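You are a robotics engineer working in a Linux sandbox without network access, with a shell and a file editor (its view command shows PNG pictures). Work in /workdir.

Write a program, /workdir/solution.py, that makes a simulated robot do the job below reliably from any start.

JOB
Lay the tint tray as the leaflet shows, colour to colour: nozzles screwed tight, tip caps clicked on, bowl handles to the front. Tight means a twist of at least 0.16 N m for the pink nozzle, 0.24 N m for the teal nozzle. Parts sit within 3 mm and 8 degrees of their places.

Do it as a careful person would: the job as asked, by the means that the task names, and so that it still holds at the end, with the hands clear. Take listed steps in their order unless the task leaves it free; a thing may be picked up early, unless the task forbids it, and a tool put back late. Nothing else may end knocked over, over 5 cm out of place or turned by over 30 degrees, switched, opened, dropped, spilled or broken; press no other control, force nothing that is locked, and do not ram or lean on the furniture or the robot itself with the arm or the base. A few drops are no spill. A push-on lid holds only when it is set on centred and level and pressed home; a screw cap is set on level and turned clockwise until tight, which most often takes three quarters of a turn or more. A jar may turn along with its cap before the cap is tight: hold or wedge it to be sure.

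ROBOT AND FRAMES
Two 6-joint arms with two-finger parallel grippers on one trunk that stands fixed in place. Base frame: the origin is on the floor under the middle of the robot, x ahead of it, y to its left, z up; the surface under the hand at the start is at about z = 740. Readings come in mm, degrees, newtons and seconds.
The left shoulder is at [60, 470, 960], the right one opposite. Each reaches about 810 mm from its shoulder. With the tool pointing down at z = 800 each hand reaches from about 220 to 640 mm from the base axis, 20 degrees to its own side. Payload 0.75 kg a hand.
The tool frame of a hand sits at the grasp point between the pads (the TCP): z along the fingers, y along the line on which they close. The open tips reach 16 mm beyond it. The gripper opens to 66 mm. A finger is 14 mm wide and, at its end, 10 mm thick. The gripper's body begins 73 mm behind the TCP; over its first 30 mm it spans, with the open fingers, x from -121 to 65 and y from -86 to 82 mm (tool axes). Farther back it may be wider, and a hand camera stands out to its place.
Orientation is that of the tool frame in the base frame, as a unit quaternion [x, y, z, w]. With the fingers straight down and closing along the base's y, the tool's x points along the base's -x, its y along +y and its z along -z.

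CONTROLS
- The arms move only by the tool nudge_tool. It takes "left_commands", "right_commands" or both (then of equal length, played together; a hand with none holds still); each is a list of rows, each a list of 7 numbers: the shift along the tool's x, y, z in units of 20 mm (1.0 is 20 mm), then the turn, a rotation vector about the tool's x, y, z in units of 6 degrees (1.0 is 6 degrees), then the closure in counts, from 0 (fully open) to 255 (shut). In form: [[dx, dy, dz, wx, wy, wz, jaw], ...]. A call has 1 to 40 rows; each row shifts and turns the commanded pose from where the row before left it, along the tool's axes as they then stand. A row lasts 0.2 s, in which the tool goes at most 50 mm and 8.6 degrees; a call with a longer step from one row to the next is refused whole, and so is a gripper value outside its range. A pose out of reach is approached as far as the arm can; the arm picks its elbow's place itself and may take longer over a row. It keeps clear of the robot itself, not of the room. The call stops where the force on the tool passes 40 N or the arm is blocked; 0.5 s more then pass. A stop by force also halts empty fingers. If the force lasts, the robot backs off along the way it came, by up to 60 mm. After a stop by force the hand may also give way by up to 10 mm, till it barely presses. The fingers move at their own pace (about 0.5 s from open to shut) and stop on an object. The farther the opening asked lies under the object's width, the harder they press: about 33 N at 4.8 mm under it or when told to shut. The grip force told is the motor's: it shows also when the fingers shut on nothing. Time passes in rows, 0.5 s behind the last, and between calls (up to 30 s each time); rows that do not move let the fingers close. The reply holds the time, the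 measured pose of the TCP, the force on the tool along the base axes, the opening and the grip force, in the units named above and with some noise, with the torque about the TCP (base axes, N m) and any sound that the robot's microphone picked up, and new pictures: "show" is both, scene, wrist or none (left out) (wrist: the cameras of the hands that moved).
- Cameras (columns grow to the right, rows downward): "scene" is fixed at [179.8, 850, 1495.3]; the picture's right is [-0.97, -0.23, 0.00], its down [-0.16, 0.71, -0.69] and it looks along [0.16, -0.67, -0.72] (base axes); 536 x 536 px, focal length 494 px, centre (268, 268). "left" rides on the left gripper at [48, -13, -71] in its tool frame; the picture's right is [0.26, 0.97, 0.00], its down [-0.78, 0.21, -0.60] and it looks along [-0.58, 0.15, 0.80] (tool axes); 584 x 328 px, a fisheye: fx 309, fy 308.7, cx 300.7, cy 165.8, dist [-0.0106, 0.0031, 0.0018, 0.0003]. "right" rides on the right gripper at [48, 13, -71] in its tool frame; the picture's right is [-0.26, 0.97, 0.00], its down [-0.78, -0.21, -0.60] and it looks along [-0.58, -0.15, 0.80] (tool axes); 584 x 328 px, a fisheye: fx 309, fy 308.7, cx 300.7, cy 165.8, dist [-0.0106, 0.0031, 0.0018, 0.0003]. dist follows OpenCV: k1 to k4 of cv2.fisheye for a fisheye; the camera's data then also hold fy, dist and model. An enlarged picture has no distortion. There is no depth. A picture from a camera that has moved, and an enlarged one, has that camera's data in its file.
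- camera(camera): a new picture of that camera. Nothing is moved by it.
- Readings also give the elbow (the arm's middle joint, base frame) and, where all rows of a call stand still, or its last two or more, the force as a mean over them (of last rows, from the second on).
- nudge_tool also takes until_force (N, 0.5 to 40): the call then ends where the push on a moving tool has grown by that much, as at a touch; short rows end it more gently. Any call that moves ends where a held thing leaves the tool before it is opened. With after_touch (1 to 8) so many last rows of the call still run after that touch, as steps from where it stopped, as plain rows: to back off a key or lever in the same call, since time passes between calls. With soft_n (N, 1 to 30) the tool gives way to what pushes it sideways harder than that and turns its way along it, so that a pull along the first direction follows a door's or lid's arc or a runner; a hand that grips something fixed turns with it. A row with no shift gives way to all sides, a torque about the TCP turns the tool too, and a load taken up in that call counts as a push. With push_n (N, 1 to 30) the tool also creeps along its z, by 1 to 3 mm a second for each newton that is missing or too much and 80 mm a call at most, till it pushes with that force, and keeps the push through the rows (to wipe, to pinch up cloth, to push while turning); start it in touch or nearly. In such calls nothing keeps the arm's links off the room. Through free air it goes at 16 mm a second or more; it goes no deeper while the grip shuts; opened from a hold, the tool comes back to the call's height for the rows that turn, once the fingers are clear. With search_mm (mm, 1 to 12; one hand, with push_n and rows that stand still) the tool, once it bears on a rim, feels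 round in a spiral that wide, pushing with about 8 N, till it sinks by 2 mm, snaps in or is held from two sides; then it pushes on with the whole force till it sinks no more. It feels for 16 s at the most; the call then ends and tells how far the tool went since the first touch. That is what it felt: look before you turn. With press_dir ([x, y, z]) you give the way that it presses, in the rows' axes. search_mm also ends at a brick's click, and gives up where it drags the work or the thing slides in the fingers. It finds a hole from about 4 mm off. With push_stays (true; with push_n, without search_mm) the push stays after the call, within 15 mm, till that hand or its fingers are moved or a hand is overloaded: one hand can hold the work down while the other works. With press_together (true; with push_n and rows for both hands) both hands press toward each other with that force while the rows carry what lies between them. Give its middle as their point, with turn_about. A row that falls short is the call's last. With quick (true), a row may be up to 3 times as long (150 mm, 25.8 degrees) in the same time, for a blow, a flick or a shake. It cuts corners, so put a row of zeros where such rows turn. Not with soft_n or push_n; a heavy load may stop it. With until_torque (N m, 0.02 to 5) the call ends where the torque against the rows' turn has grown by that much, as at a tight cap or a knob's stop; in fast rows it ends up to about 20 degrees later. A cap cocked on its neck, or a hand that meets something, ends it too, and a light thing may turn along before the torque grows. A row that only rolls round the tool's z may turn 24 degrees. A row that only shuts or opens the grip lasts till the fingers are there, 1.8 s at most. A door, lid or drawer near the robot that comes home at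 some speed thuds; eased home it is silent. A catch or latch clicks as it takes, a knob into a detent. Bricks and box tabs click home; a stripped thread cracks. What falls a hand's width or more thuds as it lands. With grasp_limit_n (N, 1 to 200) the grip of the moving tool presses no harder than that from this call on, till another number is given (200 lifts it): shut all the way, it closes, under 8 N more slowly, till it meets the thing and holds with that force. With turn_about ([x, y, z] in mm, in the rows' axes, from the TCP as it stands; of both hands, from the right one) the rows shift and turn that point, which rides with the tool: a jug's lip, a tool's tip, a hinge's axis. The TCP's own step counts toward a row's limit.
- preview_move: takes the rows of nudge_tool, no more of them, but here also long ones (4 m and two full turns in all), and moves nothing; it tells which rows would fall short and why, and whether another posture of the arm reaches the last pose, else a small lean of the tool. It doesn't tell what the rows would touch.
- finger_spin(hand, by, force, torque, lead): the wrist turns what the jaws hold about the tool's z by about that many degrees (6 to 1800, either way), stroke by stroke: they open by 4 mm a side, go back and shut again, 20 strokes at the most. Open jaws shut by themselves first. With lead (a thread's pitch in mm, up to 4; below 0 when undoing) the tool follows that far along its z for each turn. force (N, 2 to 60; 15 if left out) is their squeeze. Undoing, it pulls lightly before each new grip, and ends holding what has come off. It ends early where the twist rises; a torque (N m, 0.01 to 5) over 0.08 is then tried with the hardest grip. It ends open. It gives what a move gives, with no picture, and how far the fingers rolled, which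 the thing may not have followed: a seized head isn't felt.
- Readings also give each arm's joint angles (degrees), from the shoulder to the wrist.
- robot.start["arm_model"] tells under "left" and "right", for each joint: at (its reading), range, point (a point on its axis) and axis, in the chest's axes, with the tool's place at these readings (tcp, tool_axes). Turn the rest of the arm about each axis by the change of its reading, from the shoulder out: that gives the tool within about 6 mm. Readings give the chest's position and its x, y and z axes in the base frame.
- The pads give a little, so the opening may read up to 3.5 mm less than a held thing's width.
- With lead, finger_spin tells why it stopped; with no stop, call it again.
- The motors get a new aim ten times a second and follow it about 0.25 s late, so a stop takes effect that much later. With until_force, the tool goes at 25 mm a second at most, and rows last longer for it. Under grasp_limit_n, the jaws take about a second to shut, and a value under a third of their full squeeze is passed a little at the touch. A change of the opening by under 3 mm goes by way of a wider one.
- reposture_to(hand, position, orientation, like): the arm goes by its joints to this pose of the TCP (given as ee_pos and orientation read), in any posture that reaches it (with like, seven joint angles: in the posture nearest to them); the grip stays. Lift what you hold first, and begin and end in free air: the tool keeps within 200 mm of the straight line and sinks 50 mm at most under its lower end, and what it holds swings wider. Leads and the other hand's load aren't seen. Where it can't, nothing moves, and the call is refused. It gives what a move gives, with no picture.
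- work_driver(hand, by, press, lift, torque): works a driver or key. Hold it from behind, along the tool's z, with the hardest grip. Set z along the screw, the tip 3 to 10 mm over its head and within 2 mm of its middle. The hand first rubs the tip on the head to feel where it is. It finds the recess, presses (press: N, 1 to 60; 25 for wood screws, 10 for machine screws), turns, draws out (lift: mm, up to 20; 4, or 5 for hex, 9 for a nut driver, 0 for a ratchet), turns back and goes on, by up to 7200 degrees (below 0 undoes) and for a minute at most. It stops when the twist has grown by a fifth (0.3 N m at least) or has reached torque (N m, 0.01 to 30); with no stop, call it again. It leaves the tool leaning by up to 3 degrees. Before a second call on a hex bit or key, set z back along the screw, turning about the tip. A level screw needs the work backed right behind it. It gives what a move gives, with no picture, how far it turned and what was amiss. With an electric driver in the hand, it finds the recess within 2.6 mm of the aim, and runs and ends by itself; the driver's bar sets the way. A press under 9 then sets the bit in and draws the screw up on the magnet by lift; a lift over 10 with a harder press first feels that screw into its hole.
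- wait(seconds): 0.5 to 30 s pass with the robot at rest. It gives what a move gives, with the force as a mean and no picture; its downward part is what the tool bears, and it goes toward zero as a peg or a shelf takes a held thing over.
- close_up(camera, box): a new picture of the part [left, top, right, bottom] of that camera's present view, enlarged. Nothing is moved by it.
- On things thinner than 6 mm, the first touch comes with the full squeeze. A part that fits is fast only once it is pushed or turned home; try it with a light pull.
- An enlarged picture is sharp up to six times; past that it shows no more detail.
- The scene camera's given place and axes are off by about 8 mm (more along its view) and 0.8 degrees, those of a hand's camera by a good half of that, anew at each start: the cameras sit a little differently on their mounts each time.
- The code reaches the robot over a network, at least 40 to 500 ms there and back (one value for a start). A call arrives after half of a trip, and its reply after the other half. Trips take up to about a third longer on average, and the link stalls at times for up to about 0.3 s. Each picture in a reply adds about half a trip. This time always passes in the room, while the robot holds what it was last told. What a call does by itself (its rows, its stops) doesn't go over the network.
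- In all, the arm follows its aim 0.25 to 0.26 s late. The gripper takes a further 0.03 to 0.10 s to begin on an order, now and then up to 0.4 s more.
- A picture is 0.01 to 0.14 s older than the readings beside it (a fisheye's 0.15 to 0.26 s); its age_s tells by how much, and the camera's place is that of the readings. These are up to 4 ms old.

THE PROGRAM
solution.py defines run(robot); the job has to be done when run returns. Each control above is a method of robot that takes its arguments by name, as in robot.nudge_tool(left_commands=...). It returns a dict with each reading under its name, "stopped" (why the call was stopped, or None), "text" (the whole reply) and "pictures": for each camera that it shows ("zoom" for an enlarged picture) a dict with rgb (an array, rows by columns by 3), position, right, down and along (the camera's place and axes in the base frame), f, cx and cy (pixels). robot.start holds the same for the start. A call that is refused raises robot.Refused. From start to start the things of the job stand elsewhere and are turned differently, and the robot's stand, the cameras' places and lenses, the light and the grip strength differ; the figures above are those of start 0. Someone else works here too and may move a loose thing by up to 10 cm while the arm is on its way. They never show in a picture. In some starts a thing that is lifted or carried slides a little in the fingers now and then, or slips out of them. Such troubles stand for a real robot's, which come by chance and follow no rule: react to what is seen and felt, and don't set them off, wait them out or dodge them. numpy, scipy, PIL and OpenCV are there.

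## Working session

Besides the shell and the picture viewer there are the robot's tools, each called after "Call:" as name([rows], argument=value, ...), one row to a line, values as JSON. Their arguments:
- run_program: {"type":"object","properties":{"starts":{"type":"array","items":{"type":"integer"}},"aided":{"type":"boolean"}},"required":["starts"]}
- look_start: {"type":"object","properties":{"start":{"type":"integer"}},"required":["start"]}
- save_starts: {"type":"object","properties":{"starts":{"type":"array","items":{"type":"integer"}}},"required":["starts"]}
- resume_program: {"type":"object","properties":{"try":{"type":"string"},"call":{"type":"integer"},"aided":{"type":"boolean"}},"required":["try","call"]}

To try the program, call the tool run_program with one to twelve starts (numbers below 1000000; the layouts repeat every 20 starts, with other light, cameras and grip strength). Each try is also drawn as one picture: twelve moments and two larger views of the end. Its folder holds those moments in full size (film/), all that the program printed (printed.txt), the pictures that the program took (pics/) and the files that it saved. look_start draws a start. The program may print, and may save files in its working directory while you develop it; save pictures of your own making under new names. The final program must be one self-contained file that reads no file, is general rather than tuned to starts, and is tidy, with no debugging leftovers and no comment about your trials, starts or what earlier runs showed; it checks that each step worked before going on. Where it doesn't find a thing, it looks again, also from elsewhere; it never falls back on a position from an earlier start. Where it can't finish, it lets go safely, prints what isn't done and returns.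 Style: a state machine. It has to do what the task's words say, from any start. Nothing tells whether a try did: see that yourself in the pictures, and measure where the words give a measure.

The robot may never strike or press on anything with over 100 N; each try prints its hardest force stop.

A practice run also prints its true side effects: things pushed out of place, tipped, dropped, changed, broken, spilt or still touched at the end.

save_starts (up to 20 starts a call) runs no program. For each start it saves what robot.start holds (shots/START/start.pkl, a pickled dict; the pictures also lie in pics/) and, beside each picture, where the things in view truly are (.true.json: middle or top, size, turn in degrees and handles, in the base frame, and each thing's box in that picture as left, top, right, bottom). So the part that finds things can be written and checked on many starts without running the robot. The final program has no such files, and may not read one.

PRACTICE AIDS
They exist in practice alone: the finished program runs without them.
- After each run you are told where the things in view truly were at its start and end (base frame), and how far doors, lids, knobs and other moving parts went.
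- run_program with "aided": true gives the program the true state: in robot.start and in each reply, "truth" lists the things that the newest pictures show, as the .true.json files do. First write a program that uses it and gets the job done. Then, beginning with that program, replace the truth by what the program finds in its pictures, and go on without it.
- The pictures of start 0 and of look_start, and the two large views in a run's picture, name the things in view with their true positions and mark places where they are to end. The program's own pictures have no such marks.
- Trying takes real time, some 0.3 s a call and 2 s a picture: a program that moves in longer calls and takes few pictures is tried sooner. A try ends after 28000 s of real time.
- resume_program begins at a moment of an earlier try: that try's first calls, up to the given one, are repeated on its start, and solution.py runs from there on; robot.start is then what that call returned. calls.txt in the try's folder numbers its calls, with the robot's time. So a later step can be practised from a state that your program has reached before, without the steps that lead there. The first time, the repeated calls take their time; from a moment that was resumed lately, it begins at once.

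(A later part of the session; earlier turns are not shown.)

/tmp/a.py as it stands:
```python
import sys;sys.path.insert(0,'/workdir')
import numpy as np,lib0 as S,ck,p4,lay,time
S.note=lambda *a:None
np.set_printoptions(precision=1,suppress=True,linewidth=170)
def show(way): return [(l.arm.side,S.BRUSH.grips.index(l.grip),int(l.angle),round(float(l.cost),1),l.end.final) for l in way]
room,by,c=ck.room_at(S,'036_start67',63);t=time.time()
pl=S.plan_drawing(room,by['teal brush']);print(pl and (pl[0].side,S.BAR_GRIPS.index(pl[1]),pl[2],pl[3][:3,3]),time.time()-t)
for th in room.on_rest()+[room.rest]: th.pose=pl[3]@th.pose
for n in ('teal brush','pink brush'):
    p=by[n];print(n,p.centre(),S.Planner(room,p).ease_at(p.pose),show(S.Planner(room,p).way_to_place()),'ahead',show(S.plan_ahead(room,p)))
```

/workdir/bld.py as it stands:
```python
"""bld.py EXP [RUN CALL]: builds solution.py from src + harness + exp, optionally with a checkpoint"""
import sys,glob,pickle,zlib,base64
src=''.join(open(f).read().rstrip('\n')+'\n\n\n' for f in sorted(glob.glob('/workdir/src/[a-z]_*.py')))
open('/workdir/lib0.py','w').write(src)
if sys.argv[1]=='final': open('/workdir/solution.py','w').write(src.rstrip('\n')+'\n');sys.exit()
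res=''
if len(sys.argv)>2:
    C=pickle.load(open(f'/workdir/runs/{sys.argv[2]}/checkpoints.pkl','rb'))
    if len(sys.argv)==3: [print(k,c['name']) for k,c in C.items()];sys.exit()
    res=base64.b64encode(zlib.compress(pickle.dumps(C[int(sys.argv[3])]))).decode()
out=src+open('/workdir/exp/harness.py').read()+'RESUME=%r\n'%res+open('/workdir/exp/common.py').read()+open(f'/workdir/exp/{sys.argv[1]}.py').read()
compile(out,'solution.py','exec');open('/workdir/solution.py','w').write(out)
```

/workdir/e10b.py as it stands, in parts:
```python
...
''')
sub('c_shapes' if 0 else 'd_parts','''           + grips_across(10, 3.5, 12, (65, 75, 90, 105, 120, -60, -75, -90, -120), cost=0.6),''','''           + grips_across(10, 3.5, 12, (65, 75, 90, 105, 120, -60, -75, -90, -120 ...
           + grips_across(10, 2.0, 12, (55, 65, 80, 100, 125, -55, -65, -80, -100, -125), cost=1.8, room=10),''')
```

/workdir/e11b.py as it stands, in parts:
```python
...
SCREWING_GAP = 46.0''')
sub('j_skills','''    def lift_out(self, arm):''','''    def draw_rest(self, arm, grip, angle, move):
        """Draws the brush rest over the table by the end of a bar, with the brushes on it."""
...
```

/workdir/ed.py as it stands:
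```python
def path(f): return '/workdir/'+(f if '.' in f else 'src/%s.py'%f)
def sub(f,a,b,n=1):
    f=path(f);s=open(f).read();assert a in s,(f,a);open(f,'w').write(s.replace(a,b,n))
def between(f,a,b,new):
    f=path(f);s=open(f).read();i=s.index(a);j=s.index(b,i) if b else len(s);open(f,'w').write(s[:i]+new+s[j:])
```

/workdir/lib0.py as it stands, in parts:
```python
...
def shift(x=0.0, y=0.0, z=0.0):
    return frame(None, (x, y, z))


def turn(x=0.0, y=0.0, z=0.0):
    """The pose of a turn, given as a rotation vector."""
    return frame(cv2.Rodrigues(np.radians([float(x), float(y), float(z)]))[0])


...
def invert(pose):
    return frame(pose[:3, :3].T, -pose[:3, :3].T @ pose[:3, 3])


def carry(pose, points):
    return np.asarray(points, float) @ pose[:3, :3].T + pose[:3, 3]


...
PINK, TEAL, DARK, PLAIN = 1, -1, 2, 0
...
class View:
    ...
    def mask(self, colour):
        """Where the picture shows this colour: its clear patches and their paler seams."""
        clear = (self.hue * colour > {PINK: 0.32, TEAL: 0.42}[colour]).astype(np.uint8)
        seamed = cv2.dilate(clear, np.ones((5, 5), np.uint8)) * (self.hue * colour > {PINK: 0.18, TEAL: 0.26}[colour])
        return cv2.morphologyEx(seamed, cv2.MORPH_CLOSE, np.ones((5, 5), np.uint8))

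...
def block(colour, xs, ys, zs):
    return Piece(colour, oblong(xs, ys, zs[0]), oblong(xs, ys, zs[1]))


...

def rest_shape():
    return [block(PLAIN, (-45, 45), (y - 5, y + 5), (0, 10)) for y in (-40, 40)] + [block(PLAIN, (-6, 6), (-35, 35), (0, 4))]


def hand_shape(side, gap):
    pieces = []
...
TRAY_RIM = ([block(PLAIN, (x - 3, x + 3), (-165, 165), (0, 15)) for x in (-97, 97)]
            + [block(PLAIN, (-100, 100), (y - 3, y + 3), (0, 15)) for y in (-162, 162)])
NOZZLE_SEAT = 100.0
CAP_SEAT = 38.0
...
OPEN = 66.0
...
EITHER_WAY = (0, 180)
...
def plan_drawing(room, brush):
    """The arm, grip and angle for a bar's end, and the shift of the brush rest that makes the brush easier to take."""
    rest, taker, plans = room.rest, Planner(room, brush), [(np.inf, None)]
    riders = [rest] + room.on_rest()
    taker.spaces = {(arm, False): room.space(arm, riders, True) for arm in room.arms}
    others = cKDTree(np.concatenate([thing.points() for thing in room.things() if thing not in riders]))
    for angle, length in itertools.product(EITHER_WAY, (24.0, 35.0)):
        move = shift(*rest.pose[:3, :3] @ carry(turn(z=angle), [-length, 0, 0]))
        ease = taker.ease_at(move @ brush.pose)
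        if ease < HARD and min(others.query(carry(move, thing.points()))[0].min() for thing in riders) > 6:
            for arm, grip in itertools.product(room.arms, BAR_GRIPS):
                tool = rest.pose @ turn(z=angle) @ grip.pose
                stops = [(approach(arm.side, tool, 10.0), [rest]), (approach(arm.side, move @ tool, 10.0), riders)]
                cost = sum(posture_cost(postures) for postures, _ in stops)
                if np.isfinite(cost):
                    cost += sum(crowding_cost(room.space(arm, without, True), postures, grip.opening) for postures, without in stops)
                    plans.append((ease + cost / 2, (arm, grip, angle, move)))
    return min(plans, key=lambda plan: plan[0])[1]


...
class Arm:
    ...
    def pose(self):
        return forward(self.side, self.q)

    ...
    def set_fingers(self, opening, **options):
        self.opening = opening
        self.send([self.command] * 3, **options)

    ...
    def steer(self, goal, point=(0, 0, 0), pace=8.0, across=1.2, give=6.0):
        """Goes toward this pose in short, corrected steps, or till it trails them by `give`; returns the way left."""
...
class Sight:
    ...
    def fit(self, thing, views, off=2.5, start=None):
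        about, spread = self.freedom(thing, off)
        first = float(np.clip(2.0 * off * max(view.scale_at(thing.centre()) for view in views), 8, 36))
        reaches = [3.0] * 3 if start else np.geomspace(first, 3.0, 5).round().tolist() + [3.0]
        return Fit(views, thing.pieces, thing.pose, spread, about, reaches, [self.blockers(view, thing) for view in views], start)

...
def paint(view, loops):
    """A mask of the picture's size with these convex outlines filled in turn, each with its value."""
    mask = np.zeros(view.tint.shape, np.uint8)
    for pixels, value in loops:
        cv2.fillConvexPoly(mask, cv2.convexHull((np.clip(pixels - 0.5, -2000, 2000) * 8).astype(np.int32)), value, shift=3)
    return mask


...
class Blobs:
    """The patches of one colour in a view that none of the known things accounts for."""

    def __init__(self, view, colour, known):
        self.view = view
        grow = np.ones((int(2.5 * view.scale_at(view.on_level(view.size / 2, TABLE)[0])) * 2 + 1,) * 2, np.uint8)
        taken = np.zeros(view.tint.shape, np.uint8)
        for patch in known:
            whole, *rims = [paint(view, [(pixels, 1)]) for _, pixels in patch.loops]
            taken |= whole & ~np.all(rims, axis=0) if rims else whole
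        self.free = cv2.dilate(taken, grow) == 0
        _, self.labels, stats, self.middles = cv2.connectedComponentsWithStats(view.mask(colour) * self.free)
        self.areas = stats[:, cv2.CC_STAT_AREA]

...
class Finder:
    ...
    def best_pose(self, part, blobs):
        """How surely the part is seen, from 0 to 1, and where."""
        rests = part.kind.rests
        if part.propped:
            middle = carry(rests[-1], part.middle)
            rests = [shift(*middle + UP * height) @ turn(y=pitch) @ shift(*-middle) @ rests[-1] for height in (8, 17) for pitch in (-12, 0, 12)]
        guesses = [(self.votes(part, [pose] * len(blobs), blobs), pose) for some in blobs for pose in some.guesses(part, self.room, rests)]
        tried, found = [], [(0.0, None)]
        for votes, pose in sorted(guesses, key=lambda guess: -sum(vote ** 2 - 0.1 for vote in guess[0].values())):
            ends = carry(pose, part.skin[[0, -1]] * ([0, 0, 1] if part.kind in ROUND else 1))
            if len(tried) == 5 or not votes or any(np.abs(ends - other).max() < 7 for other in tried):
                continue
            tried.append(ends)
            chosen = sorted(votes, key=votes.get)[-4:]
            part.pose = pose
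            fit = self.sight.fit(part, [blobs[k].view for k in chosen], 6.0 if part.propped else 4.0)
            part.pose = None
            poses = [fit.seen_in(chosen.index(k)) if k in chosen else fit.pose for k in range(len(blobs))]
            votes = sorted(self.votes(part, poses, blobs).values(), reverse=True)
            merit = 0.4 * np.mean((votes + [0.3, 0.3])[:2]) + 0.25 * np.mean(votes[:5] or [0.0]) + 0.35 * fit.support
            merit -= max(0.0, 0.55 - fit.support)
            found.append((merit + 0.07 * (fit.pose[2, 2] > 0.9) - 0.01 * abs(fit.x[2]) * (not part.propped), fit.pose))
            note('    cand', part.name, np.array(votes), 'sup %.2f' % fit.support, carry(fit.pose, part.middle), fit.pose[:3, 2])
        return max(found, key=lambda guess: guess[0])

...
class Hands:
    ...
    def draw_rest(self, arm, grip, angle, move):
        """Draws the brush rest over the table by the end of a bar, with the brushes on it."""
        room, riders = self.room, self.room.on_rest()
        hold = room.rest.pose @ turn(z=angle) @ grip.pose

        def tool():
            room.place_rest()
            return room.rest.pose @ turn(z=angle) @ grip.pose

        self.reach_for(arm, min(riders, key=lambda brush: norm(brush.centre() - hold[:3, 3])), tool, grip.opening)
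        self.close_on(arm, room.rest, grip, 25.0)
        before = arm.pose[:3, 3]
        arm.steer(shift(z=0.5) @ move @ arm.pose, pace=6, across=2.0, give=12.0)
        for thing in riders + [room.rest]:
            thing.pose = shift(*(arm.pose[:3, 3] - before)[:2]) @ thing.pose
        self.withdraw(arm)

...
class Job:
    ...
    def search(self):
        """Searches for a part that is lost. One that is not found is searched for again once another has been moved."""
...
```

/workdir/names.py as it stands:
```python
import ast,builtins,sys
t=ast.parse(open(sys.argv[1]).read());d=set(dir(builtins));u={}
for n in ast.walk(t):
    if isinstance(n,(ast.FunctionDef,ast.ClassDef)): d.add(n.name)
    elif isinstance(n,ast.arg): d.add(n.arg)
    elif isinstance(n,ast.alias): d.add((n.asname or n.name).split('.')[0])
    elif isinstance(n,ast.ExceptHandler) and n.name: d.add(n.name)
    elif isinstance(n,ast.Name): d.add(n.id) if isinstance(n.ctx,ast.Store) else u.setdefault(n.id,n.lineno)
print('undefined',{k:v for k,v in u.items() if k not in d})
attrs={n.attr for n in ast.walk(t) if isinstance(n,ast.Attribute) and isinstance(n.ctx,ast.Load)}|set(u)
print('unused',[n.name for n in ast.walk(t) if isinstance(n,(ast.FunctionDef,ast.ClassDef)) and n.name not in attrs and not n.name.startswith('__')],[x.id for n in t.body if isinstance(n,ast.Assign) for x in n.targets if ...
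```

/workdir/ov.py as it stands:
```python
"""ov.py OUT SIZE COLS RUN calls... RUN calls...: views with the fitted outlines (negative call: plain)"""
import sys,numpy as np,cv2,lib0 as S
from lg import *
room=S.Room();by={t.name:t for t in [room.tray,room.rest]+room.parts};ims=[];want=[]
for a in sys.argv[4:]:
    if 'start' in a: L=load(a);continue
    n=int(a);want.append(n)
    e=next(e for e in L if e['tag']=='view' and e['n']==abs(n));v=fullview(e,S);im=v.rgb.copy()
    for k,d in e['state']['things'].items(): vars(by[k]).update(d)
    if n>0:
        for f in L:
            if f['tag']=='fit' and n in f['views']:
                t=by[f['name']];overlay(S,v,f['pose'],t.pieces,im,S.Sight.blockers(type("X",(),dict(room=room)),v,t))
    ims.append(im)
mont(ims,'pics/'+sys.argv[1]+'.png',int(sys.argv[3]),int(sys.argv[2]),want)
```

View /workdir/pics/t.png

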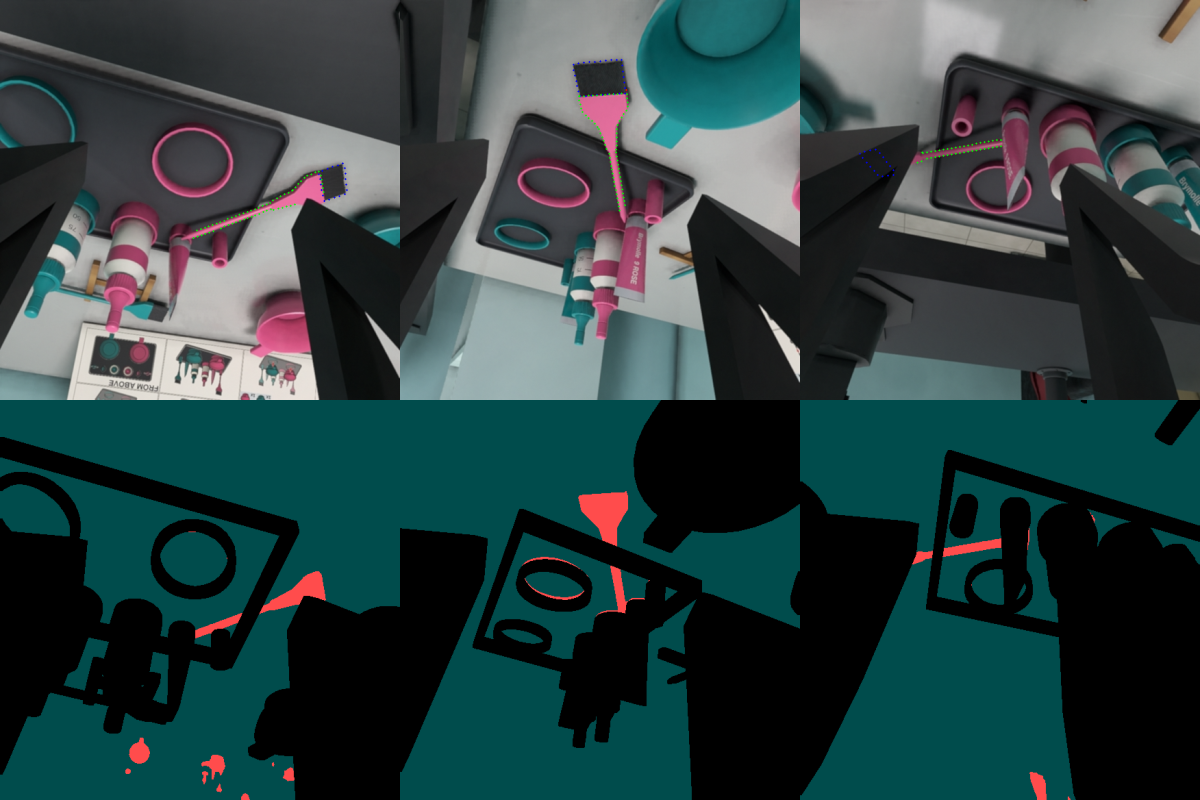

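```bash
cd /workdir; export OMP_NUM_THREADS=1 OPENBLAS_NUM_THREADS=1; cat > e11c.py <<'E'
from ed import *
sub('i_find','''        taken = np.zeros(view.tint.shape, np.uint8)
        for patch in known:
            whole, *rims = [paint(view, [(pixels, 1)]) for _, pixels in patch.loops]
            taken |= whole & ~np.all(rims, axis=0) if rims else whole
        self.free = cv2.dilate(taken, grow) == 0
        _, self.labels, stats, self.middles = cv2.connectedComponentsWithStats(view.mask(colour) * self.free)
''','''        mask, (taken, low) = view.mask(colour), np.zeros((2,) + view.tint.shape, np.uint8)
        for patch in known:
            whole, *rims = [paint(view, [(pixels, 1)]) for _, pixels in patch.loops]
            cover = low if patch.piece in TRAY_RIM + BRUSH_REST else taken
            cover |= whole & ~np.all(rims, axis=0) if rims else whole
        self.free = (cv2.dilate(taken, grow) == 0) & (cv2.dilate(low, grow) <= mask)
        _, self.labels, stats, self.middles = cv2.connectedComponentsWithStats(mask * self.free)
''')
sub('i_find','''that none of the known things accounts for."""''','''that none of the known things accounts for; they may run over a low rim."""''')
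sub('c_shapes','''def rest_shape():
    return [block(PLAIN, (-45, 45), (y - 5, y + 5), (0, 10)) for y in (-40, 40)] + [block(PLAIN, (-6, 6), (-35, 35), (0, 4))]


''','')
sub('c_shapes','''NOZZLE_SEAT =''','''BRUSH_REST = [block(PLAIN, (-45, 45), (y - 5, y + 5), (0, 10)) for y in (-40, 40)] + [block(PLAIN, (-6, 6), (-35, 35), (0, 4))]
NOZZLE_SEAT =''')
sub('e_room','rest_shape()','BRUSH_REST')
sub('f_plan','plans.append((ease + cost / 2,','plans.append((ease + cost / 4 - length / 20,')
E
python e11c.py; python bld.py z1; python f6.py 036_start44 'pink brush' 995 997 999; python f6.py 036_start60 'pink bowl' 1100 1102 1104 | tail -8; python /tmp/a.py; python ov.py t 400 3 036_start60 -1090 -1092 -1094 -1100 -1102 -1104
```

```text
    cand pink brush [0.85 0.47] sup 0.59 [331.75 382.05 743.83] [-0.69  0.73 -0.  ]
    cand pink brush [0.79 0.49] sup 0.56 [322.42 376.78 752.55] [-0.54  0.84 -0.04]
    cand pink brush [0.88 0.4 ] sup 0.52 [327.41 377.93 753.49] [-0.68  0.73 -0.01]
    cand pink brush [0.75 0.38] sup 0.43 [322.69 373.31 744.02] [-0.53  0.85 -0.  ]
    cand pink brush [0.6  0.26 0.23] sup 0.34 [345.   344.84 761.62] [-0.48  0.88 -0.01]
  find pink brush 0.84 0.63
    cand pink brush [0.85 0.47] sup 0.59 [331.75 382.05 743.83] [-0.69  0.73 -0.  ]
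    cand pink brush [0.79 0.49] sup 0.56 [322.42 376.78 752.55] [-0.54  0.84 -0.04]
    cand pink brush [0.88 0.4 ] sup 0.52 [327.41 377.93 753.49] [-0.68  0.73 -0.01]
    cand pink brush [0.75 0.38] sup 0.43 [322.69 373.31 744.02] [-0.53  0.85 -0.  ]
    cand pink brush [0.6  0.26 0.23] sup 0.34 [345.   344.84 761.62] [-0.48  0.88 -0.01]
  find pink brush 0.74 0.63
    cand pink brush [0.85 0.47] sup 0.59 [331.75 382.05 743.83] [-0.69  0.73 -0.  ]
    cand pink brush [0.79 0.49] sup 0.56 [322.42 376.78 752.55] [-0.54  0.84 -0.04]
    cand pink brush [0.88 0.4 ] sup 0.52 [327.41 377.93 753.49] [-0.68  0.73 -0.01]
    cand pink brush [0.75 0.38] sup 0.43 [322.69 373.31 744.02] [-0.53  0.85 -0.  ]
    cand pink brush [0.6  0.26 0.23] sup 0.34 [345.   344.84 761.62] [-0.48  0.88 -0.01]
  find pink brush 0.66 0.63
  seated? pink brush 3 0.02
    cand pink brush [0.9  0.88 0.81] sup 0.99 [323.24 377.39 756.79] [-0.56  0.81 -0.19]
    cand pink brush [0.9  0.88 0.86] sup 0.99 [323.06 376.96 756.71] [-0.56  0.81 -0.19]
    cand pink brush [0.9  0.88 0.68] sup 0.99 [323.72 377.22 755.95] [-0.56  0.81 -0.19]
    cand pink brush [0.9  0.88] sup 0.99 [323.93 377.1  755.82] [-0.56  0.81 -0.19]
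    cand pink brush [0.9  0.88 0.71] sup 0.99 [323.55 377.1  756.01] [-0.56  0.81 -0.19]
  find pink brush 0.72 0.92
-> (array([323.93, 377.1 , 755.82]), array([-0.56,  0.81, -0.19]), -56.30776705170932, True) [{'centre': [322.0, 377.0, 759.0], 'yaw': 125.0, 'tilt': 100}] 15s
  find pink bowl 0.84 0.76
    cand pink bowl [0.97 0.92 0.83] sup 0.45 [301.54 331.78 773.46] [-0. -0.  1.]
    cand pink bowl [0.97 0.92 0.83] sup 0.47 [301.4  331.88 773.48] [-0. -0.  1.]
    cand pink bowl [0.91 0.87 0.72] sup 0.16 [306.62 363.86 772.95] [-0. -0.  1.]
    cand pink bowl [0.91 0.84 0.75] sup 0.16 [323.79 355.98 773.08] [ 0. -0.  1.]
    cand pink bowl [0.91 0.42] sup 0.10 [326.44 386.81 765.87] [0. 0. 1.]
  find pink bowl 0.74 0.76
-> (array([301.4 , 331.88, 773.48]), array([-0., -0.,  1.]), -110.71034192132105, False) [{'centre': [310.0, 335.0, 778.0], 'yaw': -111.0, 'tilt': 13}] 5s
('left', 13, 0, array([-23.9,  -1.7,   0. ])) 1.2812473773956299
teal brush [671.1 108.8 754. ] 6.240164404221497 [('left', 40, 330, 6.9, True)] ahead [('left', 40, 330, 11.5, False)]
pink brush [615.2 132.  754.2] 3.2322444060193547 [('left', 3, 30, 5.6, True)] ahead [('left', 10, 195, 6.8, False)]Traceback (most recent call last):
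  File "/workdir/ov.py", line 8, in <module>
    e=next(e for e in L if e['tag']=='view' and e['n']==abs(n));v=fullview(e,S);im=v.rgb.copy()
StopIteration
```

View /workdir/pics/t.png

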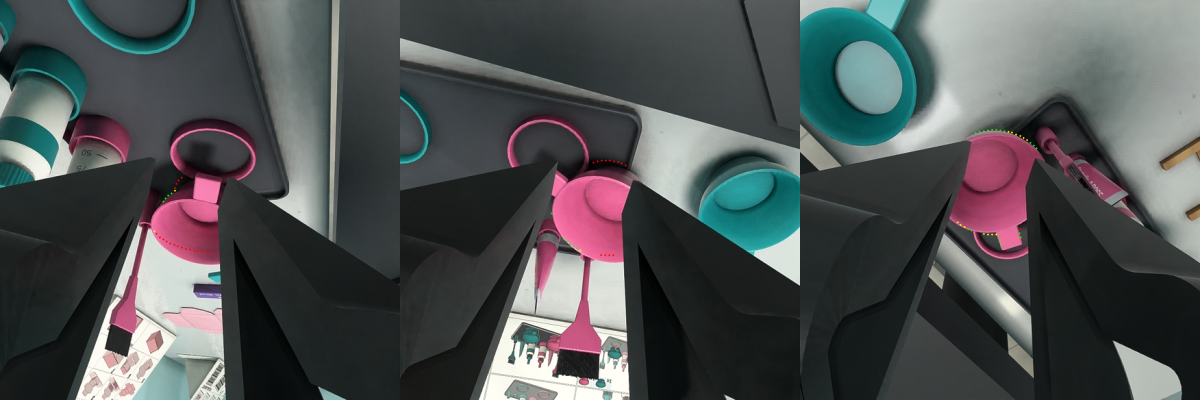

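```bash
cd /workdir; python - <<'E'
import re,glob
out=[]
for f in sorted(glob.glob('runs/03[3-6]*/notes.txt')):
    c=[]
    for l in open(f):
        m=re.search(r'cand (.*?) \[(.*?)\] sup ([\d.]+)',l)
        if m:
            v=[float(x) for x in m[2].split()];s=float(m[3]);c.append((.4*sum((v+[.3,.3])[:2])/2+.25*(sum(v[:5])/len(v[:5]) if v else 0)+.35*s,s));continue
        m=re.search(r'\[(\d+) .*find (.*) ([\d.]+) ([\d.]+)$',l)
        if m:
            if float(m[4])>float(m[3]) and c: out.append((max(c)[1],float(m[4]),m[2],f[5:16],m[1]))
            c=[]
print(len(out));[print(o) for o in sorted(out)[:16]]
E
```

```text
301
(0.16, 0.69, 'pink bowl', '036_start60', '1153')
(0.4, 0.68, 'pink bowl', '036_start60', '1133')
(0.43, 0.71, 'pink bowl', '036_start60', '1094')
(0.5, 0.8, 'pink nozzle', '035_start43', '63')
(0.51, 0.81, 'pink bowl', '036_start72', '1341')
(0.54, 0.74, 'pink bottle', '035_start43', '63')
(0.59, 0.73, 'teal nozzle', '033_start8/', '63')
(0.59, 0.76, 'pink bowl', '036_start60', '1143')
(0.68, 0.9, 'pink bottle', '034_start38', '62')
(0.69, 0.67, 'teal tip cap', '033_start8/', '1461')
(0.73, 0.68, 'teal bottle', '035_start43', '63')
(0.73, 0.85, 'pink nozzle', '033_start5/', '61')
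(0.73, 0.89, 'teal bottle', '035_start53', '63')
(0.75, 0.69, 'teal tip cap', '033_start8/', '1246')
(0.75, 0.92, 'teal bowl', '033_start6/', '61')
(0.76, 0.94, 'teal nozzle', '034_start31', '62')
```

```bash
cd /workdir; export OMP_NUM_THREADS=1 OPENBLAS_NUM_THREADS=1; cat > e11d.py <<'E'
from ed import *
sub('i_find','merit -= max(0.0, 0.55 - fit.support)','merit -= 2.0 * max(0.0, 0.6 - fit.support)')
sub('k_scout','''                continue
            yield''','''                continue
            if not arm.load and arm.opening < OPEN:
                arm.set_fingers(OPEN)
            yield''')
sub('f_plan','''    for angle, length in itertools.product(EITHER_WAY, (24.0, 35.0)):
        move = shift(*rest.pose[:3, :3] @ carry(turn(z=angle), [-length, 0, 0]))
''','''    for angle, length, twist in itertools.product(EITHER_WAY, (22.0, 32.0), (0, 15, -15)):
        move = rest.pose @ shift(*carry(turn(z=angle), [-length, 0, 0])) @ turn(z=twist) @ invert(rest.pose)
''')
sub('f_plan','ease + cost / 4 - length / 20,','ease + cost / 4,')
sub('f_plan','and the shift of the brush rest','and the move of the brush rest')
sub('j_skills','''        before = arm.pose[:3, 3]
        arm.steer(shift(z=0.5) @ move @ arm.pose, pace=6, across=2.0, give=12.0)
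        for thing in riders + [room.rest]:
            thing.pose = shift(*(arm.pose[:3, 3] - before)[:2]) @ thing.pose
''','''        arm.steer(shift(z=0.5) @ move @ arm.pose, pace=5, across=2.0, give=12.0)
        for thing in riders + [room.rest]:
            thing.pose = move @ thing.pose
''')
E
python e11d.py; python bld.py z1; sed -i 's/pl\[3\]\[:3,3\])/S.carry(pl[3],room.rest.centre())-room.rest.centre(),S.turn_of(pl[3]))/' /tmp/a.py; sed -i "s/^                    plans.append((ease + cost \/ 4/                    np.isfinite(cost) and print(angle,length,twist,BAR_GRIPS.index(grip),ease,cost)\n&/" lib0.py; python /tmp/a.py
```

```text
0 22.0 0 9 6.73272194758623 1.9986871955243477
0 22.0 0 10 6.73272194758623 2.162760285972923
0 22.0 0 13 6.73272194758623 1.6649951880570302
0 22.0 15 9 2.8750374840623762 2.12746732616207
0 22.0 15 13 2.8750374840623762 2.433817460405333
0 32.0 0 9 5.956066737600699 2.0220703245414207
0 32.0 0 10 5.956066737600699 3.2625124358681754
0 32.0 0 13 5.956066737600699 5.02907128829324
('left', 9, 0, array([-21.9,  -1.6,   0. ]), array([ 0.,  0., 15.])) 2.2278215885162354
teal brush [675.2 116.6 754. ] 3.6002294203173153 [('left', 19, 180, 6.8, False), ('left', 13, 150, 2.6, True)] ahead []
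pink brush [615.1 124.6 754.2] 2.865035591810836 [('left', 11, 180, 5.9, False), ('left', 13, 180, 2.8, True)] ahead [('left', 11, 180, 5.9, False)]
```

```bash
cd /workdir; python bld.py z1; python names.py solution.py; cat exp/z1.py; rm -rf runs/02*/pics runs/03[0-4]*/pics; df -h /workdir | tail -1
```

```text
undefined {}
unused ['tpose'] []
def work(robot,c):
    job=Job(robot)
    if c: restore(job,c)
    job.run(job.get_ready if not c else job.choose)
/dev/vda        252G  4.8G   77G   6% /
```

Call:
run_program(starts=[27,35,37,50,51,58], aided=true)

```text
start 27: the program ran to its end; ended at 2309 s after 1401 calls; force stops 0; side effects: none; picture: runs/037_start27/film.png
truly, at the start (base frame, mm): tint tray middle [472.0, 57.0, 766.0], turned -87.0 degrees; pink colour bowl middle [640.0, 413.0, 766.0], turned 13.0 degrees; pink banded bottle middle [666.0, -71.0, 797.0], turned -38.0 degrees; pink tint tube middle [399.0, -211.0, 750.0], turned 9.0 degrees; pink colour brush middle [638.0, 143.0, 753.0], turned -175.0 degrees; teal colour bowl middle [464.0, 338.0, 766.0], turned 23.0 degrees; teal banded bottle middle [655.0, -227.0, 797.0], turned 70.0 degrees; teal tint tube middle [471.0, -201.0, 750.0], turned 0.0 degrees; teal colour brush middle [695.0, 117.0, 753.0], turned -175.0 degrees; pink nozzle middle [630.0, -143.0, 765.0], turned -122.0 degrees; pink tip cap middle [517.0, -164.0, 749.0], turned -4.0 degrees; teal nozzle middle [557.0, -170.0, 765.0], turned -87.0 degrees; teal tip cap middle [574.0, -217.0, 749.0], turned 122.0 degrees; conditioner bottle middle [570.0, -659.0, 997.0], turned -79.0 degrees; brush rest middle [667.0, 130.0, 745.0], turned -86.0 degrees
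truly, at the end (base frame, mm): tint tray middle [471.0, 57.0, 766.0], turned -88.0 degrees; pink colour bowl middle [417.0, 133.0, 773.0], turned -176.0 degrees; pink banded bottle middle [533.0, 95.0, 804.0], turned -161.0 degrees; pink tint tube middle [534.0, 151.0, 807.0], turned 3.0 degrees; pink colour brush middle [528.0, 198.0, 842.0], turned 2.0 degrees; teal colour bowl middle [423.0, -27.0, 773.0], turned -174.0 degrees; teal banded bottle middle [535.0, 22.0, 804.0], turned 6.0 degrees; teal tint tube middle [541.0, -33.0, 807.0], turned -178.0 degrees; teal colour brush middle [700.0, 170.0, 743.0], turned -168.0 degrees; pink nozzle middle [533.0, 95.0, 872.0], turned 173.0 degrees; pink tip cap middle [533.0, 95.0, 895.0], turned 7.0 degrees; teal nozzle middle [535.0, 22.0, 872.0], turned -113.0 degrees; teal tip cap middle [535.0, 22.0, 895.0], turned -144.0 degrees
truly, parts that move: pink mailer right inner wall turns from 90 (shut) to 0 (open) degrees: -0 at the start, -0 to -0 on the way, -0 at the end; pink mailer right wall top turns from 90 (shut) to 0 (open) degrees: -0 at the start, -0 to -0 on the way, -0 at the end
Trouble: the pink nozzle is not where it was
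Trouble: the left arm was stopped: stopped in row 10 (left hand): the held thing left the tool; the commanded pose is now the measured one
Trouble: the fingers did not close on the teal brush
Trouble: there is no way to carry the teal brush
Trouble: there is no way to carry the teal brush
Not done: teal brush

start 35: the program ran to its end; ended at 2470 s after 1319 calls; force stops 2, the hardest at 40 N; side effects: none; picture: runs/037_start35/film.png
truly, at the start (base frame, mm): tint tray middle [331.0, 149.0, 766.0], turned -88.0 degrees; pink colour bowl middle [469.0, 451.0, 766.0], turned -8.0 degrees; pink banded bottle middle [605.0, -92.0, 797.0], turned 50.0 degrees; pink tint tube middle [247.0, -110.0, 750.0], turned -12.0 degrees; pink colour brush middle [478.0, 175.0, 753.0], turned -180.0 degrees; teal colour bowl middle [304.0, 437.0, 766.0], turned 88.0 degrees; teal banded bottle middle [635.0, 75.0, 797.0], turned 136.0 degrees; teal tint tube middle [321.0, -101.0, 750.0], turned 0.0 degrees; teal colour brush middle [532.0, 145.0, 753.0], turned -180.0 degrees; pink nozzle middle [524.0, -28.0, 765.0], turned 14.0 degrees; pink tip cap middle [482.0, 19.0, 749.0], turned -104.0 degrees; teal nozzle middle [437.0, -130.0, 765.0], turned -101.0 degrees; teal tip cap middle [380.0, -168.0, 749.0], turned -119.0 degrees; brush rest middle [505.0, 160.0, 745.0], turned -90.0 degrees
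truly, at the end (base frame, mm): tint tray middle [331.0, 149.0, 766.0], turned -88.0 degrees; pink colour bowl middle [275.0, 227.0, 773.0], turned -178.0 degrees; pink banded bottle middle [392.0, 187.0, 804.0], turned -171.0 degrees; pink tint tube middle [394.0, 243.0, 807.0], turned 3.0 degrees; pink colour brush middle [389.0, 290.0, 842.0], turned 1.0 degrees; teal colour bowl middle [283.0, 67.0, 773.0], turned -178.0 degrees; teal banded bottle middle [395.0, 116.0, 804.0], turned -100.0 degrees; teal tint tube middle [400.0, 60.0, 807.0], turned -178.0 degrees; teal colour brush middle [393.0, 11.0, 842.0], turned 180.0 degrees; pink nozzle middle [392.0, 187.0, 872.0], turned -164.0 degrees; pink tip cap middle [392.0, 187.0, 895.0], turned -97.0 degrees; teal nozzle middle [395.0, 116.0, 872.0], turned -161.0 degrees; teal tip cap middle [395.0, 116.0, 895.0], turned 5.0 degrees; pink mailer right front ear middle [254.0, 813.0, 741.0], turned to -0.0 degrees (shut 90.0, open 0.0); pink mailer right inner wall middle [335.0, 734.0, 741.0], turned to -0.0 degrees (shut 90.0, open 0.0); pink mailer right wall top middle [335.0, 767.0, 741.0], turned to -0.0 degrees (shut 90.0, open 0.0)
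truly, parts that move: pink mailer right front ear turns from 90 (shut) to 0 (open) degrees: -0 at the start, -0 to -0 on the way, -0 at the end; pink mailer right inner wall turns from 90 (shut) to 0 (open) degrees: -0 at the start, -0 to -0 on the way, -0 at the end; pink mailer right wall top turns from 90 (shut) to 0 (open) degrees: -0 at the start, -0 to -0 on the way, -0 at the end
Trouble: the teal bowl is not where it was
The tray is laid.

start 37: the program ran to its end; ended at 1104 s after 568 calls; force stops 0; side effects: lay nozzle teal is still touched; picture: runs/037_start37/film.png
truly, at the start (base frame, mm): tint tray middle [374.0, 156.0, 766.0], turned -94.0 degrees; pink colour bowl middle [561.0, 470.0, 766.0], turned 83.0 degrees; pink banded bottle middle [560.0, -10.0, 797.0], turned -38.0 degrees; pink tint tube middle [304.0, -126.0, 750.0], turned 0.0 degrees; pink colour brush middle [548.0, 176.0, 753.0], turned -175.0 degrees; teal colour bowl middle [409.0, 461.0, 766.0], turned 102.0 degrees; teal banded bottle middle [543.0, -167.0, 797.0], turned -167.0 degrees; teal tint tube middle [375.0, -142.0, 750.0], turned -2.0 degrees; teal colour brush middle [604.0, 151.0, 753.0], turned -175.0 degrees; pink nozzle middle [487.0, -49.0, 765.0], turned -92.0 degrees; pink tip cap middle [432.0, -87.0, 749.0], turned -89.0 degrees; teal nozzle middle [562.0, -99.0, 765.0], turned -83.0 degrees; teal tip cap middle [482.0, -101.0, 749.0], turned -87.0 degrees; brush rest middle [576.0, 164.0, 745.0], turned -86.0 degrees; tint tray leaflet middle [769.0, 183.0, 873.0], turned -88.0 degrees
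truly, at the end (base frame, mm): tint tray middle [374.0, 156.0, 766.0], turned -94.0 degrees; pink colour bowl middle [561.0, 470.0, 766.0], turned 83.0 degrees; pink banded bottle middle [438.0, 189.0, 804.0], turned 144.0 degrees; pink tint tube middle [304.0, -126.0, 750.0], turned 0.0 degrees; pink colour brush middle [548.0, 176.0, 753.0], turned -175.0 degrees; teal colour bowl middle [409.0, 461.0, 766.0], turned 102.0 degrees; teal banded bottle middle [434.0, 117.0, 804.0], turned -101.0 degrees; teal tint tube middle [375.0, -142.0, 750.0], turned -2.0 degrees; teal colour brush middle [604.0, 151.0, 753.0], turned -175.0 degrees; pink nozzle middle [438.0, 189.0, 872.0], turned 38.0 degrees; pink tip cap middle [432.0, -87.0, 749.0], turned -89.0 degrees; teal nozzle middle [387.0, 6.0, 931.0], turned 7.0 degrees; teal tip cap middle [482.0, -101.0, 749.0], turned -87.0 degrees; brush rest middle [576.0, 164.0, 745.0], turned -86.0 degrees; pink mailer right front ear middle [305.0, 812.0, 741.0], turned to -0.0 degrees (shut 90.0, open 0.0); tint tray leaflet middle [769.0, 183.0, 873.0], turned -88.0 degrees
truly, parts that move: pink mailer right front ear turns from 90 (shut) to 0 (open) degrees: -0 at the start, -0 to -0 on the way, -0 at the end; pink mailer right inner wall turns from 90 (shut) to 0 (open) degrees: -0 at the start, -0 to -0 on the way, -0 at the end; pink mailer right wall top turns from 90 (shut) to 0 (open) degrees: -0 at the start, -0 to -0 on the way, -0 at the end
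Trouble: the teal brush is not where it was
Trouble: the teal nozzle does not go into its place
CRASH ValueError('matmul: Input operand 0 does not have enough dimensions (has 0, gufunc core with signature (n?,k),(k,m?)->(n?,m?) requires 1)')

start 50: the program ran to its end; ended at 2091 s after 1337 calls; force stops 0; side effects: none; picture: runs/037_start50/film.png
truly, at the start (base frame, mm): tint tray middle [330.0, 193.0, 766.0], turned -89.0 degrees; pink colour bowl middle [477.0, 448.0, 766.0], turned 14.0 degrees; pink banded bottle middle [635.0, -83.0, 797.0], turned -56.0 degrees; pink tint tube middle [237.0, -57.0, 750.0], turned 12.0 degrees; pink colour brush middle [481.0, 209.0, 753.0], turned 178.0 degrees; teal colour bowl middle [295.0, 515.0, 766.0], turned -134.0 degrees; teal banded bottle middle [611.0, 127.0, 797.0], turned -34.0 degrees; teal tint tube middle [327.0, -82.0, 750.0], turned -2.0 degrees; teal colour brush middle [534.0, 177.0, 753.0], turned 178.0 degrees; pink nozzle middle [425.0, -23.0, 765.0], turned -109.0 degrees; pink tip cap middle [461.0, 74.0, 749.0], turned -125.0 degrees; teal nozzle middle [489.0, -90.0, 765.0], turned 27.0 degrees; teal tip cap middle [444.0, -102.0, 749.0], turned -114.0 degrees; brush rest middle [508.0, 193.0, 745.0], turned -92.0 degrees; tint tray leaflet middle [708.0, 405.0, 873.0], turned -88.0 degrees
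truly, at the end (base frame, mm): tint tray middle [330.0, 193.0, 766.0], turned -89.0 degrees; pink colour bowl middle [277.0, 272.0, 773.0], turned -177.0 degrees; pink banded bottle middle [391.0, 230.0, 804.0], turned 113.0 degrees; pink tint tube middle [394.0, 286.0, 807.0], turned 1.0 degrees; pink colour brush middle [389.0, 333.0, 842.0], turned 1.0 degrees; teal colour bowl middle [280.0, 111.0, 773.0], turned -177.0 degrees; teal banded bottle middle [393.0, 158.0, 804.0], turned 75.0 degrees; teal tint tube middle [397.0, 103.0, 807.0], turned 1.0 degrees; teal colour brush middle [394.0, 55.0, 842.0], turned -180.0 degrees; pink nozzle middle [391.0, 230.0, 872.0], turned -42.0 degrees; pink tip cap middle [391.0, 230.0, 895.0], turned 116.0 degrees; teal nozzle middle [393.0, 158.0, 872.0], turned 44.0 degrees; teal tip cap middle [393.0, 158.0, 895.0], turned -171.0 degrees; pink mailer right front ear middle [255.0, 862.0, 741.0], turned to -0.0 degrees (shut 90.0, open 0.0); pink mailer right inner wall middle [335.0, 784.0, 741.0], turned to -0.0 degrees (shut 90.0, open 0.0); pink mailer right wall top middle [335.0, 817.0, 741.0], turned to -0.0 degrees (shut 90.0, open 0.0)
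truly, parts that move: pink mailer right front ear turns from 90 (shut) to 0 (open) degrees: -0 at the start, -0 to -0 on the way, -0 at the end; pink mailer right inner wall turns from 90 (shut) to 0 (open) degrees: -0 at the start, -0 to -0 on the way, -0 at the end; pink mailer right wall top turns from 90 (shut) to 0 (open) degrees: -0 at the start, -0 to -0 on the way, -0 at the end; shampoo bottle flip lid turns from 0 (shut) to 150 (open) degrees: -0 at the start, -0 to -0 on the way, -0 at the end
Trouble: the left arm was stopped: stopped in row 2 (left hand): the held thing left the tool; the commanded pose is now the measured one
Trouble: the right arm was stopped: stopped in row 2 (right hand): the held thing left the tool; the commanded pose is now the measured one
Trouble: the left arm was stopped: stopped in row 2 (left hand): the held thing left the tool; the commanded pose is now the measured one
Trouble: the fingers did not close on the pink tube
The tray is laid.

start 51: the program ran to its end; ended at 4578 s after 2602 calls; force stops 0; side effects: none; picture: runs/037_start51/film.png
truly, at the start (base frame, mm): tint tray middle [377.0, 160.0, 766.0], turned -90.0 degrees; pink colour bowl middle [580.0, 396.0, 766.0], turned 22.0 degrees; pink banded bottle middle [682.0, -93.0, 797.0], turned 85.0 degrees; pink tint tube middle [277.0, -128.0, 750.0], turned -4.0 degrees; pink colour brush middle [567.0, 184.0, 753.0], turned -177.0 degrees; teal colour bowl middle [358.0, 447.0, 766.0], turned 38.0 degrees; teal banded bottle middle [528.0, -9.0, 797.0], turned -106.0 degrees; teal tint tube middle [361.0, -107.0, 750.0], turned -10.0 degrees; teal colour brush middle [623.0, 157.0, 753.0], turned -177.0 degrees; pink nozzle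 middle [549.0, -72.0, 765.0], turned 160.0 degrees; pink tip cap middle [427.0, -46.0, 749.0], turned 172.0 degrees; teal nozzle middle [554.0, -123.0, 765.0], turned -88.0 degrees; teal tip cap middle [445.0, -112.0, 749.0], turned -91.0 degrees; brush rest middle [595.0, 171.0, 745.0], turned -87.0 degrees
truly, at the end (base frame, mm): tint tray middle [355.0, 98.0, 766.0], turned -104.0 degrees; pink colour bowl middle [325.0, 187.0, 773.0], turned 167.0 degrees; pink banded bottle middle [462.0, 41.0, 774.0], turned -125.0 degrees; pink tint tube middle [442.0, 171.0, 807.0], turned -13.0 degrees; pink colour brush middle [446.0, 221.0, 842.0], turned 163.0 degrees; teal colour bowl middle [286.0, 32.0, 773.0], turned 166.0 degrees; teal banded bottle middle [407.0, 48.0, 804.0], turned -14.0 degrees; teal tint tube middle [397.0, -7.0, 807.0], turned 166.0 degrees; teal colour brush middle [377.0, -52.0, 842.0], turned 163.0 degrees; pink nozzle middle [428.0, 98.0, 789.0], turned 43.0 degrees; pink tip cap middle [417.0, 117.0, 795.0], turned 54.0 degrees; teal nozzle middle [407.0, 48.0, 872.0], turned -27.0 degrees; teal tip cap middle [407.0, 48.0, 895.0], turned 119.0 degrees; pink mailer right front ear middle [304.0, 813.0, 741.0], turned to -0.0 degrees (shut 90.0, open 0.0); pink mailer right inner wall middle [385.0, 734.0, 741.0], turned to -0.0 degrees (shut 90.0, open 0.0)
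truly, parts that move: pink mailer right inner wall turns from 90 (shut) to 0 (open) degrees: -0 at the start, -0 to -0 on the way, -0 at the end; pink mailer right front ear turns from 90 (shut) to 0 (open) degrees: -0 at the start, -0 to -0 on the way, -0 at the end; pink mailer right wall top turns from 90 (shut) to 0 (open) degrees: -0 at the start, -0 to -0 on the way, -0 at the end; shampoo bottle flip lid turns from 0 (shut) to 150 (open) degrees: -0 at the start, -0 to -0 on the way, -0 at the end; pink mailer right lid wing turns from 90 (shut) to 0 (open) degrees: 0 at the start, 0 to 0 on the way, 0 at the end; pink mailer right back ear turns from 90 (shut) to 0 (open) degrees: 0 at the start, 0 to 0 on the way, 0 at the end
Trouble: the teal tip cap does not click on
Trouble: the teal tip cap does not click on
Trouble: the teal tip cap does not click on
Trouble: the teal tip cap is not seen where it was put
Trouble: there is no way to carry the pink nozzle
Trouble: the pink bottle is not where it was
Trouble: the left arm was stopped: stopped in row 1 (left hand): the held thing left the tool; the commanded pose is now the measured one
Trouble: the teal nozzle is not where it was
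Trouble: there is no way to carry the pink bottle
Trouble: the teal tip cap does not go into its place
Trouble: the left arm was stopped: stopped in row 6 (left hand): the held thing left the tool; the commanded pose is now the measured one
Not done: pink bottle, pink nozzle, pink tip cap

start 58: the program ran to its end; ended at 3042 s after 2228 calls; force stops 8, the hardest at 40 N; side effects: none; picture: runs/037_start58/film.png
truly, at the start (base frame, mm): tint tray middle [375.0, 145.0, 766.0], turned -93.0 degrees; pink colour bowl middle [518.0, 439.0, 766.0], turned 30.0 degrees; pink banded bottle middle [680.0, -144.0, 797.0], turned -87.0 degrees; pink tint tube middle [298.0, -176.0, 750.0], turned -5.0 degrees; pink colour brush middle [523.0, 156.0, 753.0], turned -178.0 degrees; teal colour bowl middle [340.0, 410.0, 766.0], turned 1.0 degrees; teal banded bottle middle [533.0, -9.0, 797.0], turned -95.0 degrees; teal tint tube middle [370.0, -146.0, 750.0], turned -5.0 degrees; teal colour brush middle [578.0, 127.0, 753.0], turned -178.0 degrees; pink nozzle middle [534.0, -91.0, 765.0], turned -118.0 degrees; pink tip cap middle [391.0, -59.0, 749.0], turned -111.0 degrees; teal nozzle middle [449.0, -72.0, 765.0], turned -77.0 degrees; teal tip cap middle [524.0, -162.0, 749.0], turned -107.0 degrees; brush rest middle [551.0, 142.0, 745.0], turned -89.0 degrees
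truly, at the end (base frame, mm): tint tray middle [375.0, 145.0, 766.0], turned -93.0 degrees; pink colour bowl middle [327.0, 227.0, 773.0], turned 178.0 degrees; pink banded bottle middle [438.0, 179.0, 804.0], turned 150.0 degrees; pink tint tube middle [444.0, 234.0, 807.0], turned -1.0 degrees; pink colour brush middle [444.0, 281.0, 842.0], turned -5.0 degrees; teal colour bowl middle [321.0, 68.0, 773.0], turned 177.0 degrees; teal banded bottle middle [436.0, 106.0, 804.0], turned -102.0 degrees; teal tint tube middle [437.0, 50.0, 807.0], turned 177.0 degrees; teal colour brush middle [427.0, 0.0, 842.0], turned -3.0 degrees; pink nozzle middle [438.0, 179.0, 872.0], turned -159.0 degrees; pink tip cap middle [438.0, 179.0, 895.0], turned 151.0 degrees; teal nozzle middle [436.0, 106.0, 872.0], turned -110.0 degrees; teal tip cap middle [436.0, 106.0, 895.0], turned -4.0 degrees; pink mailer right front ear middle [305.0, 762.0, 741.0], turned to -0.0 degrees (shut 90.0, open 0.0); pink mailer front wall middle [303.0, 870.0, 741.0], turned to 0.0 degrees (shut 90.0, open 0.0); pink mailer right inner wall middle [385.0, 684.0, 741.0], turned to -0.0 degrees (shut 90.0, open 0.0)
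truly, parts that move: pink mailer right front ear turns from 90 (shut) to 0 (open) degrees: -0 at the start, -0 to -0 on the way, -0 at the end; pink mailer front wall turns from 90 (shut) to 0 (open) degrees: 0 at the start, 0 to 0 on the way, 0 at the end; pink mailer right wall top turns from 90 (shut) to 0 (open) degrees: -0 at the start, -0 to -0 on the way, -0 at the end; pink mailer right inner wall turns from 90 (shut) to 0 (open) degrees: -0 at the start, -0 to -0 on the way, -0 at the end; pink mailer right outer wall turns from 90 (shut) to 0 (open) degrees: -0 at the start, -0 to -0 on the way, -0 at the end
Trouble: the pink bottle does not go into its place
Trouble: the pink bottle does not go into its place
Trouble: the pink bottle is not seen where it was put
Trouble: the pink bottle does not go into its place
The tray is laid.
```

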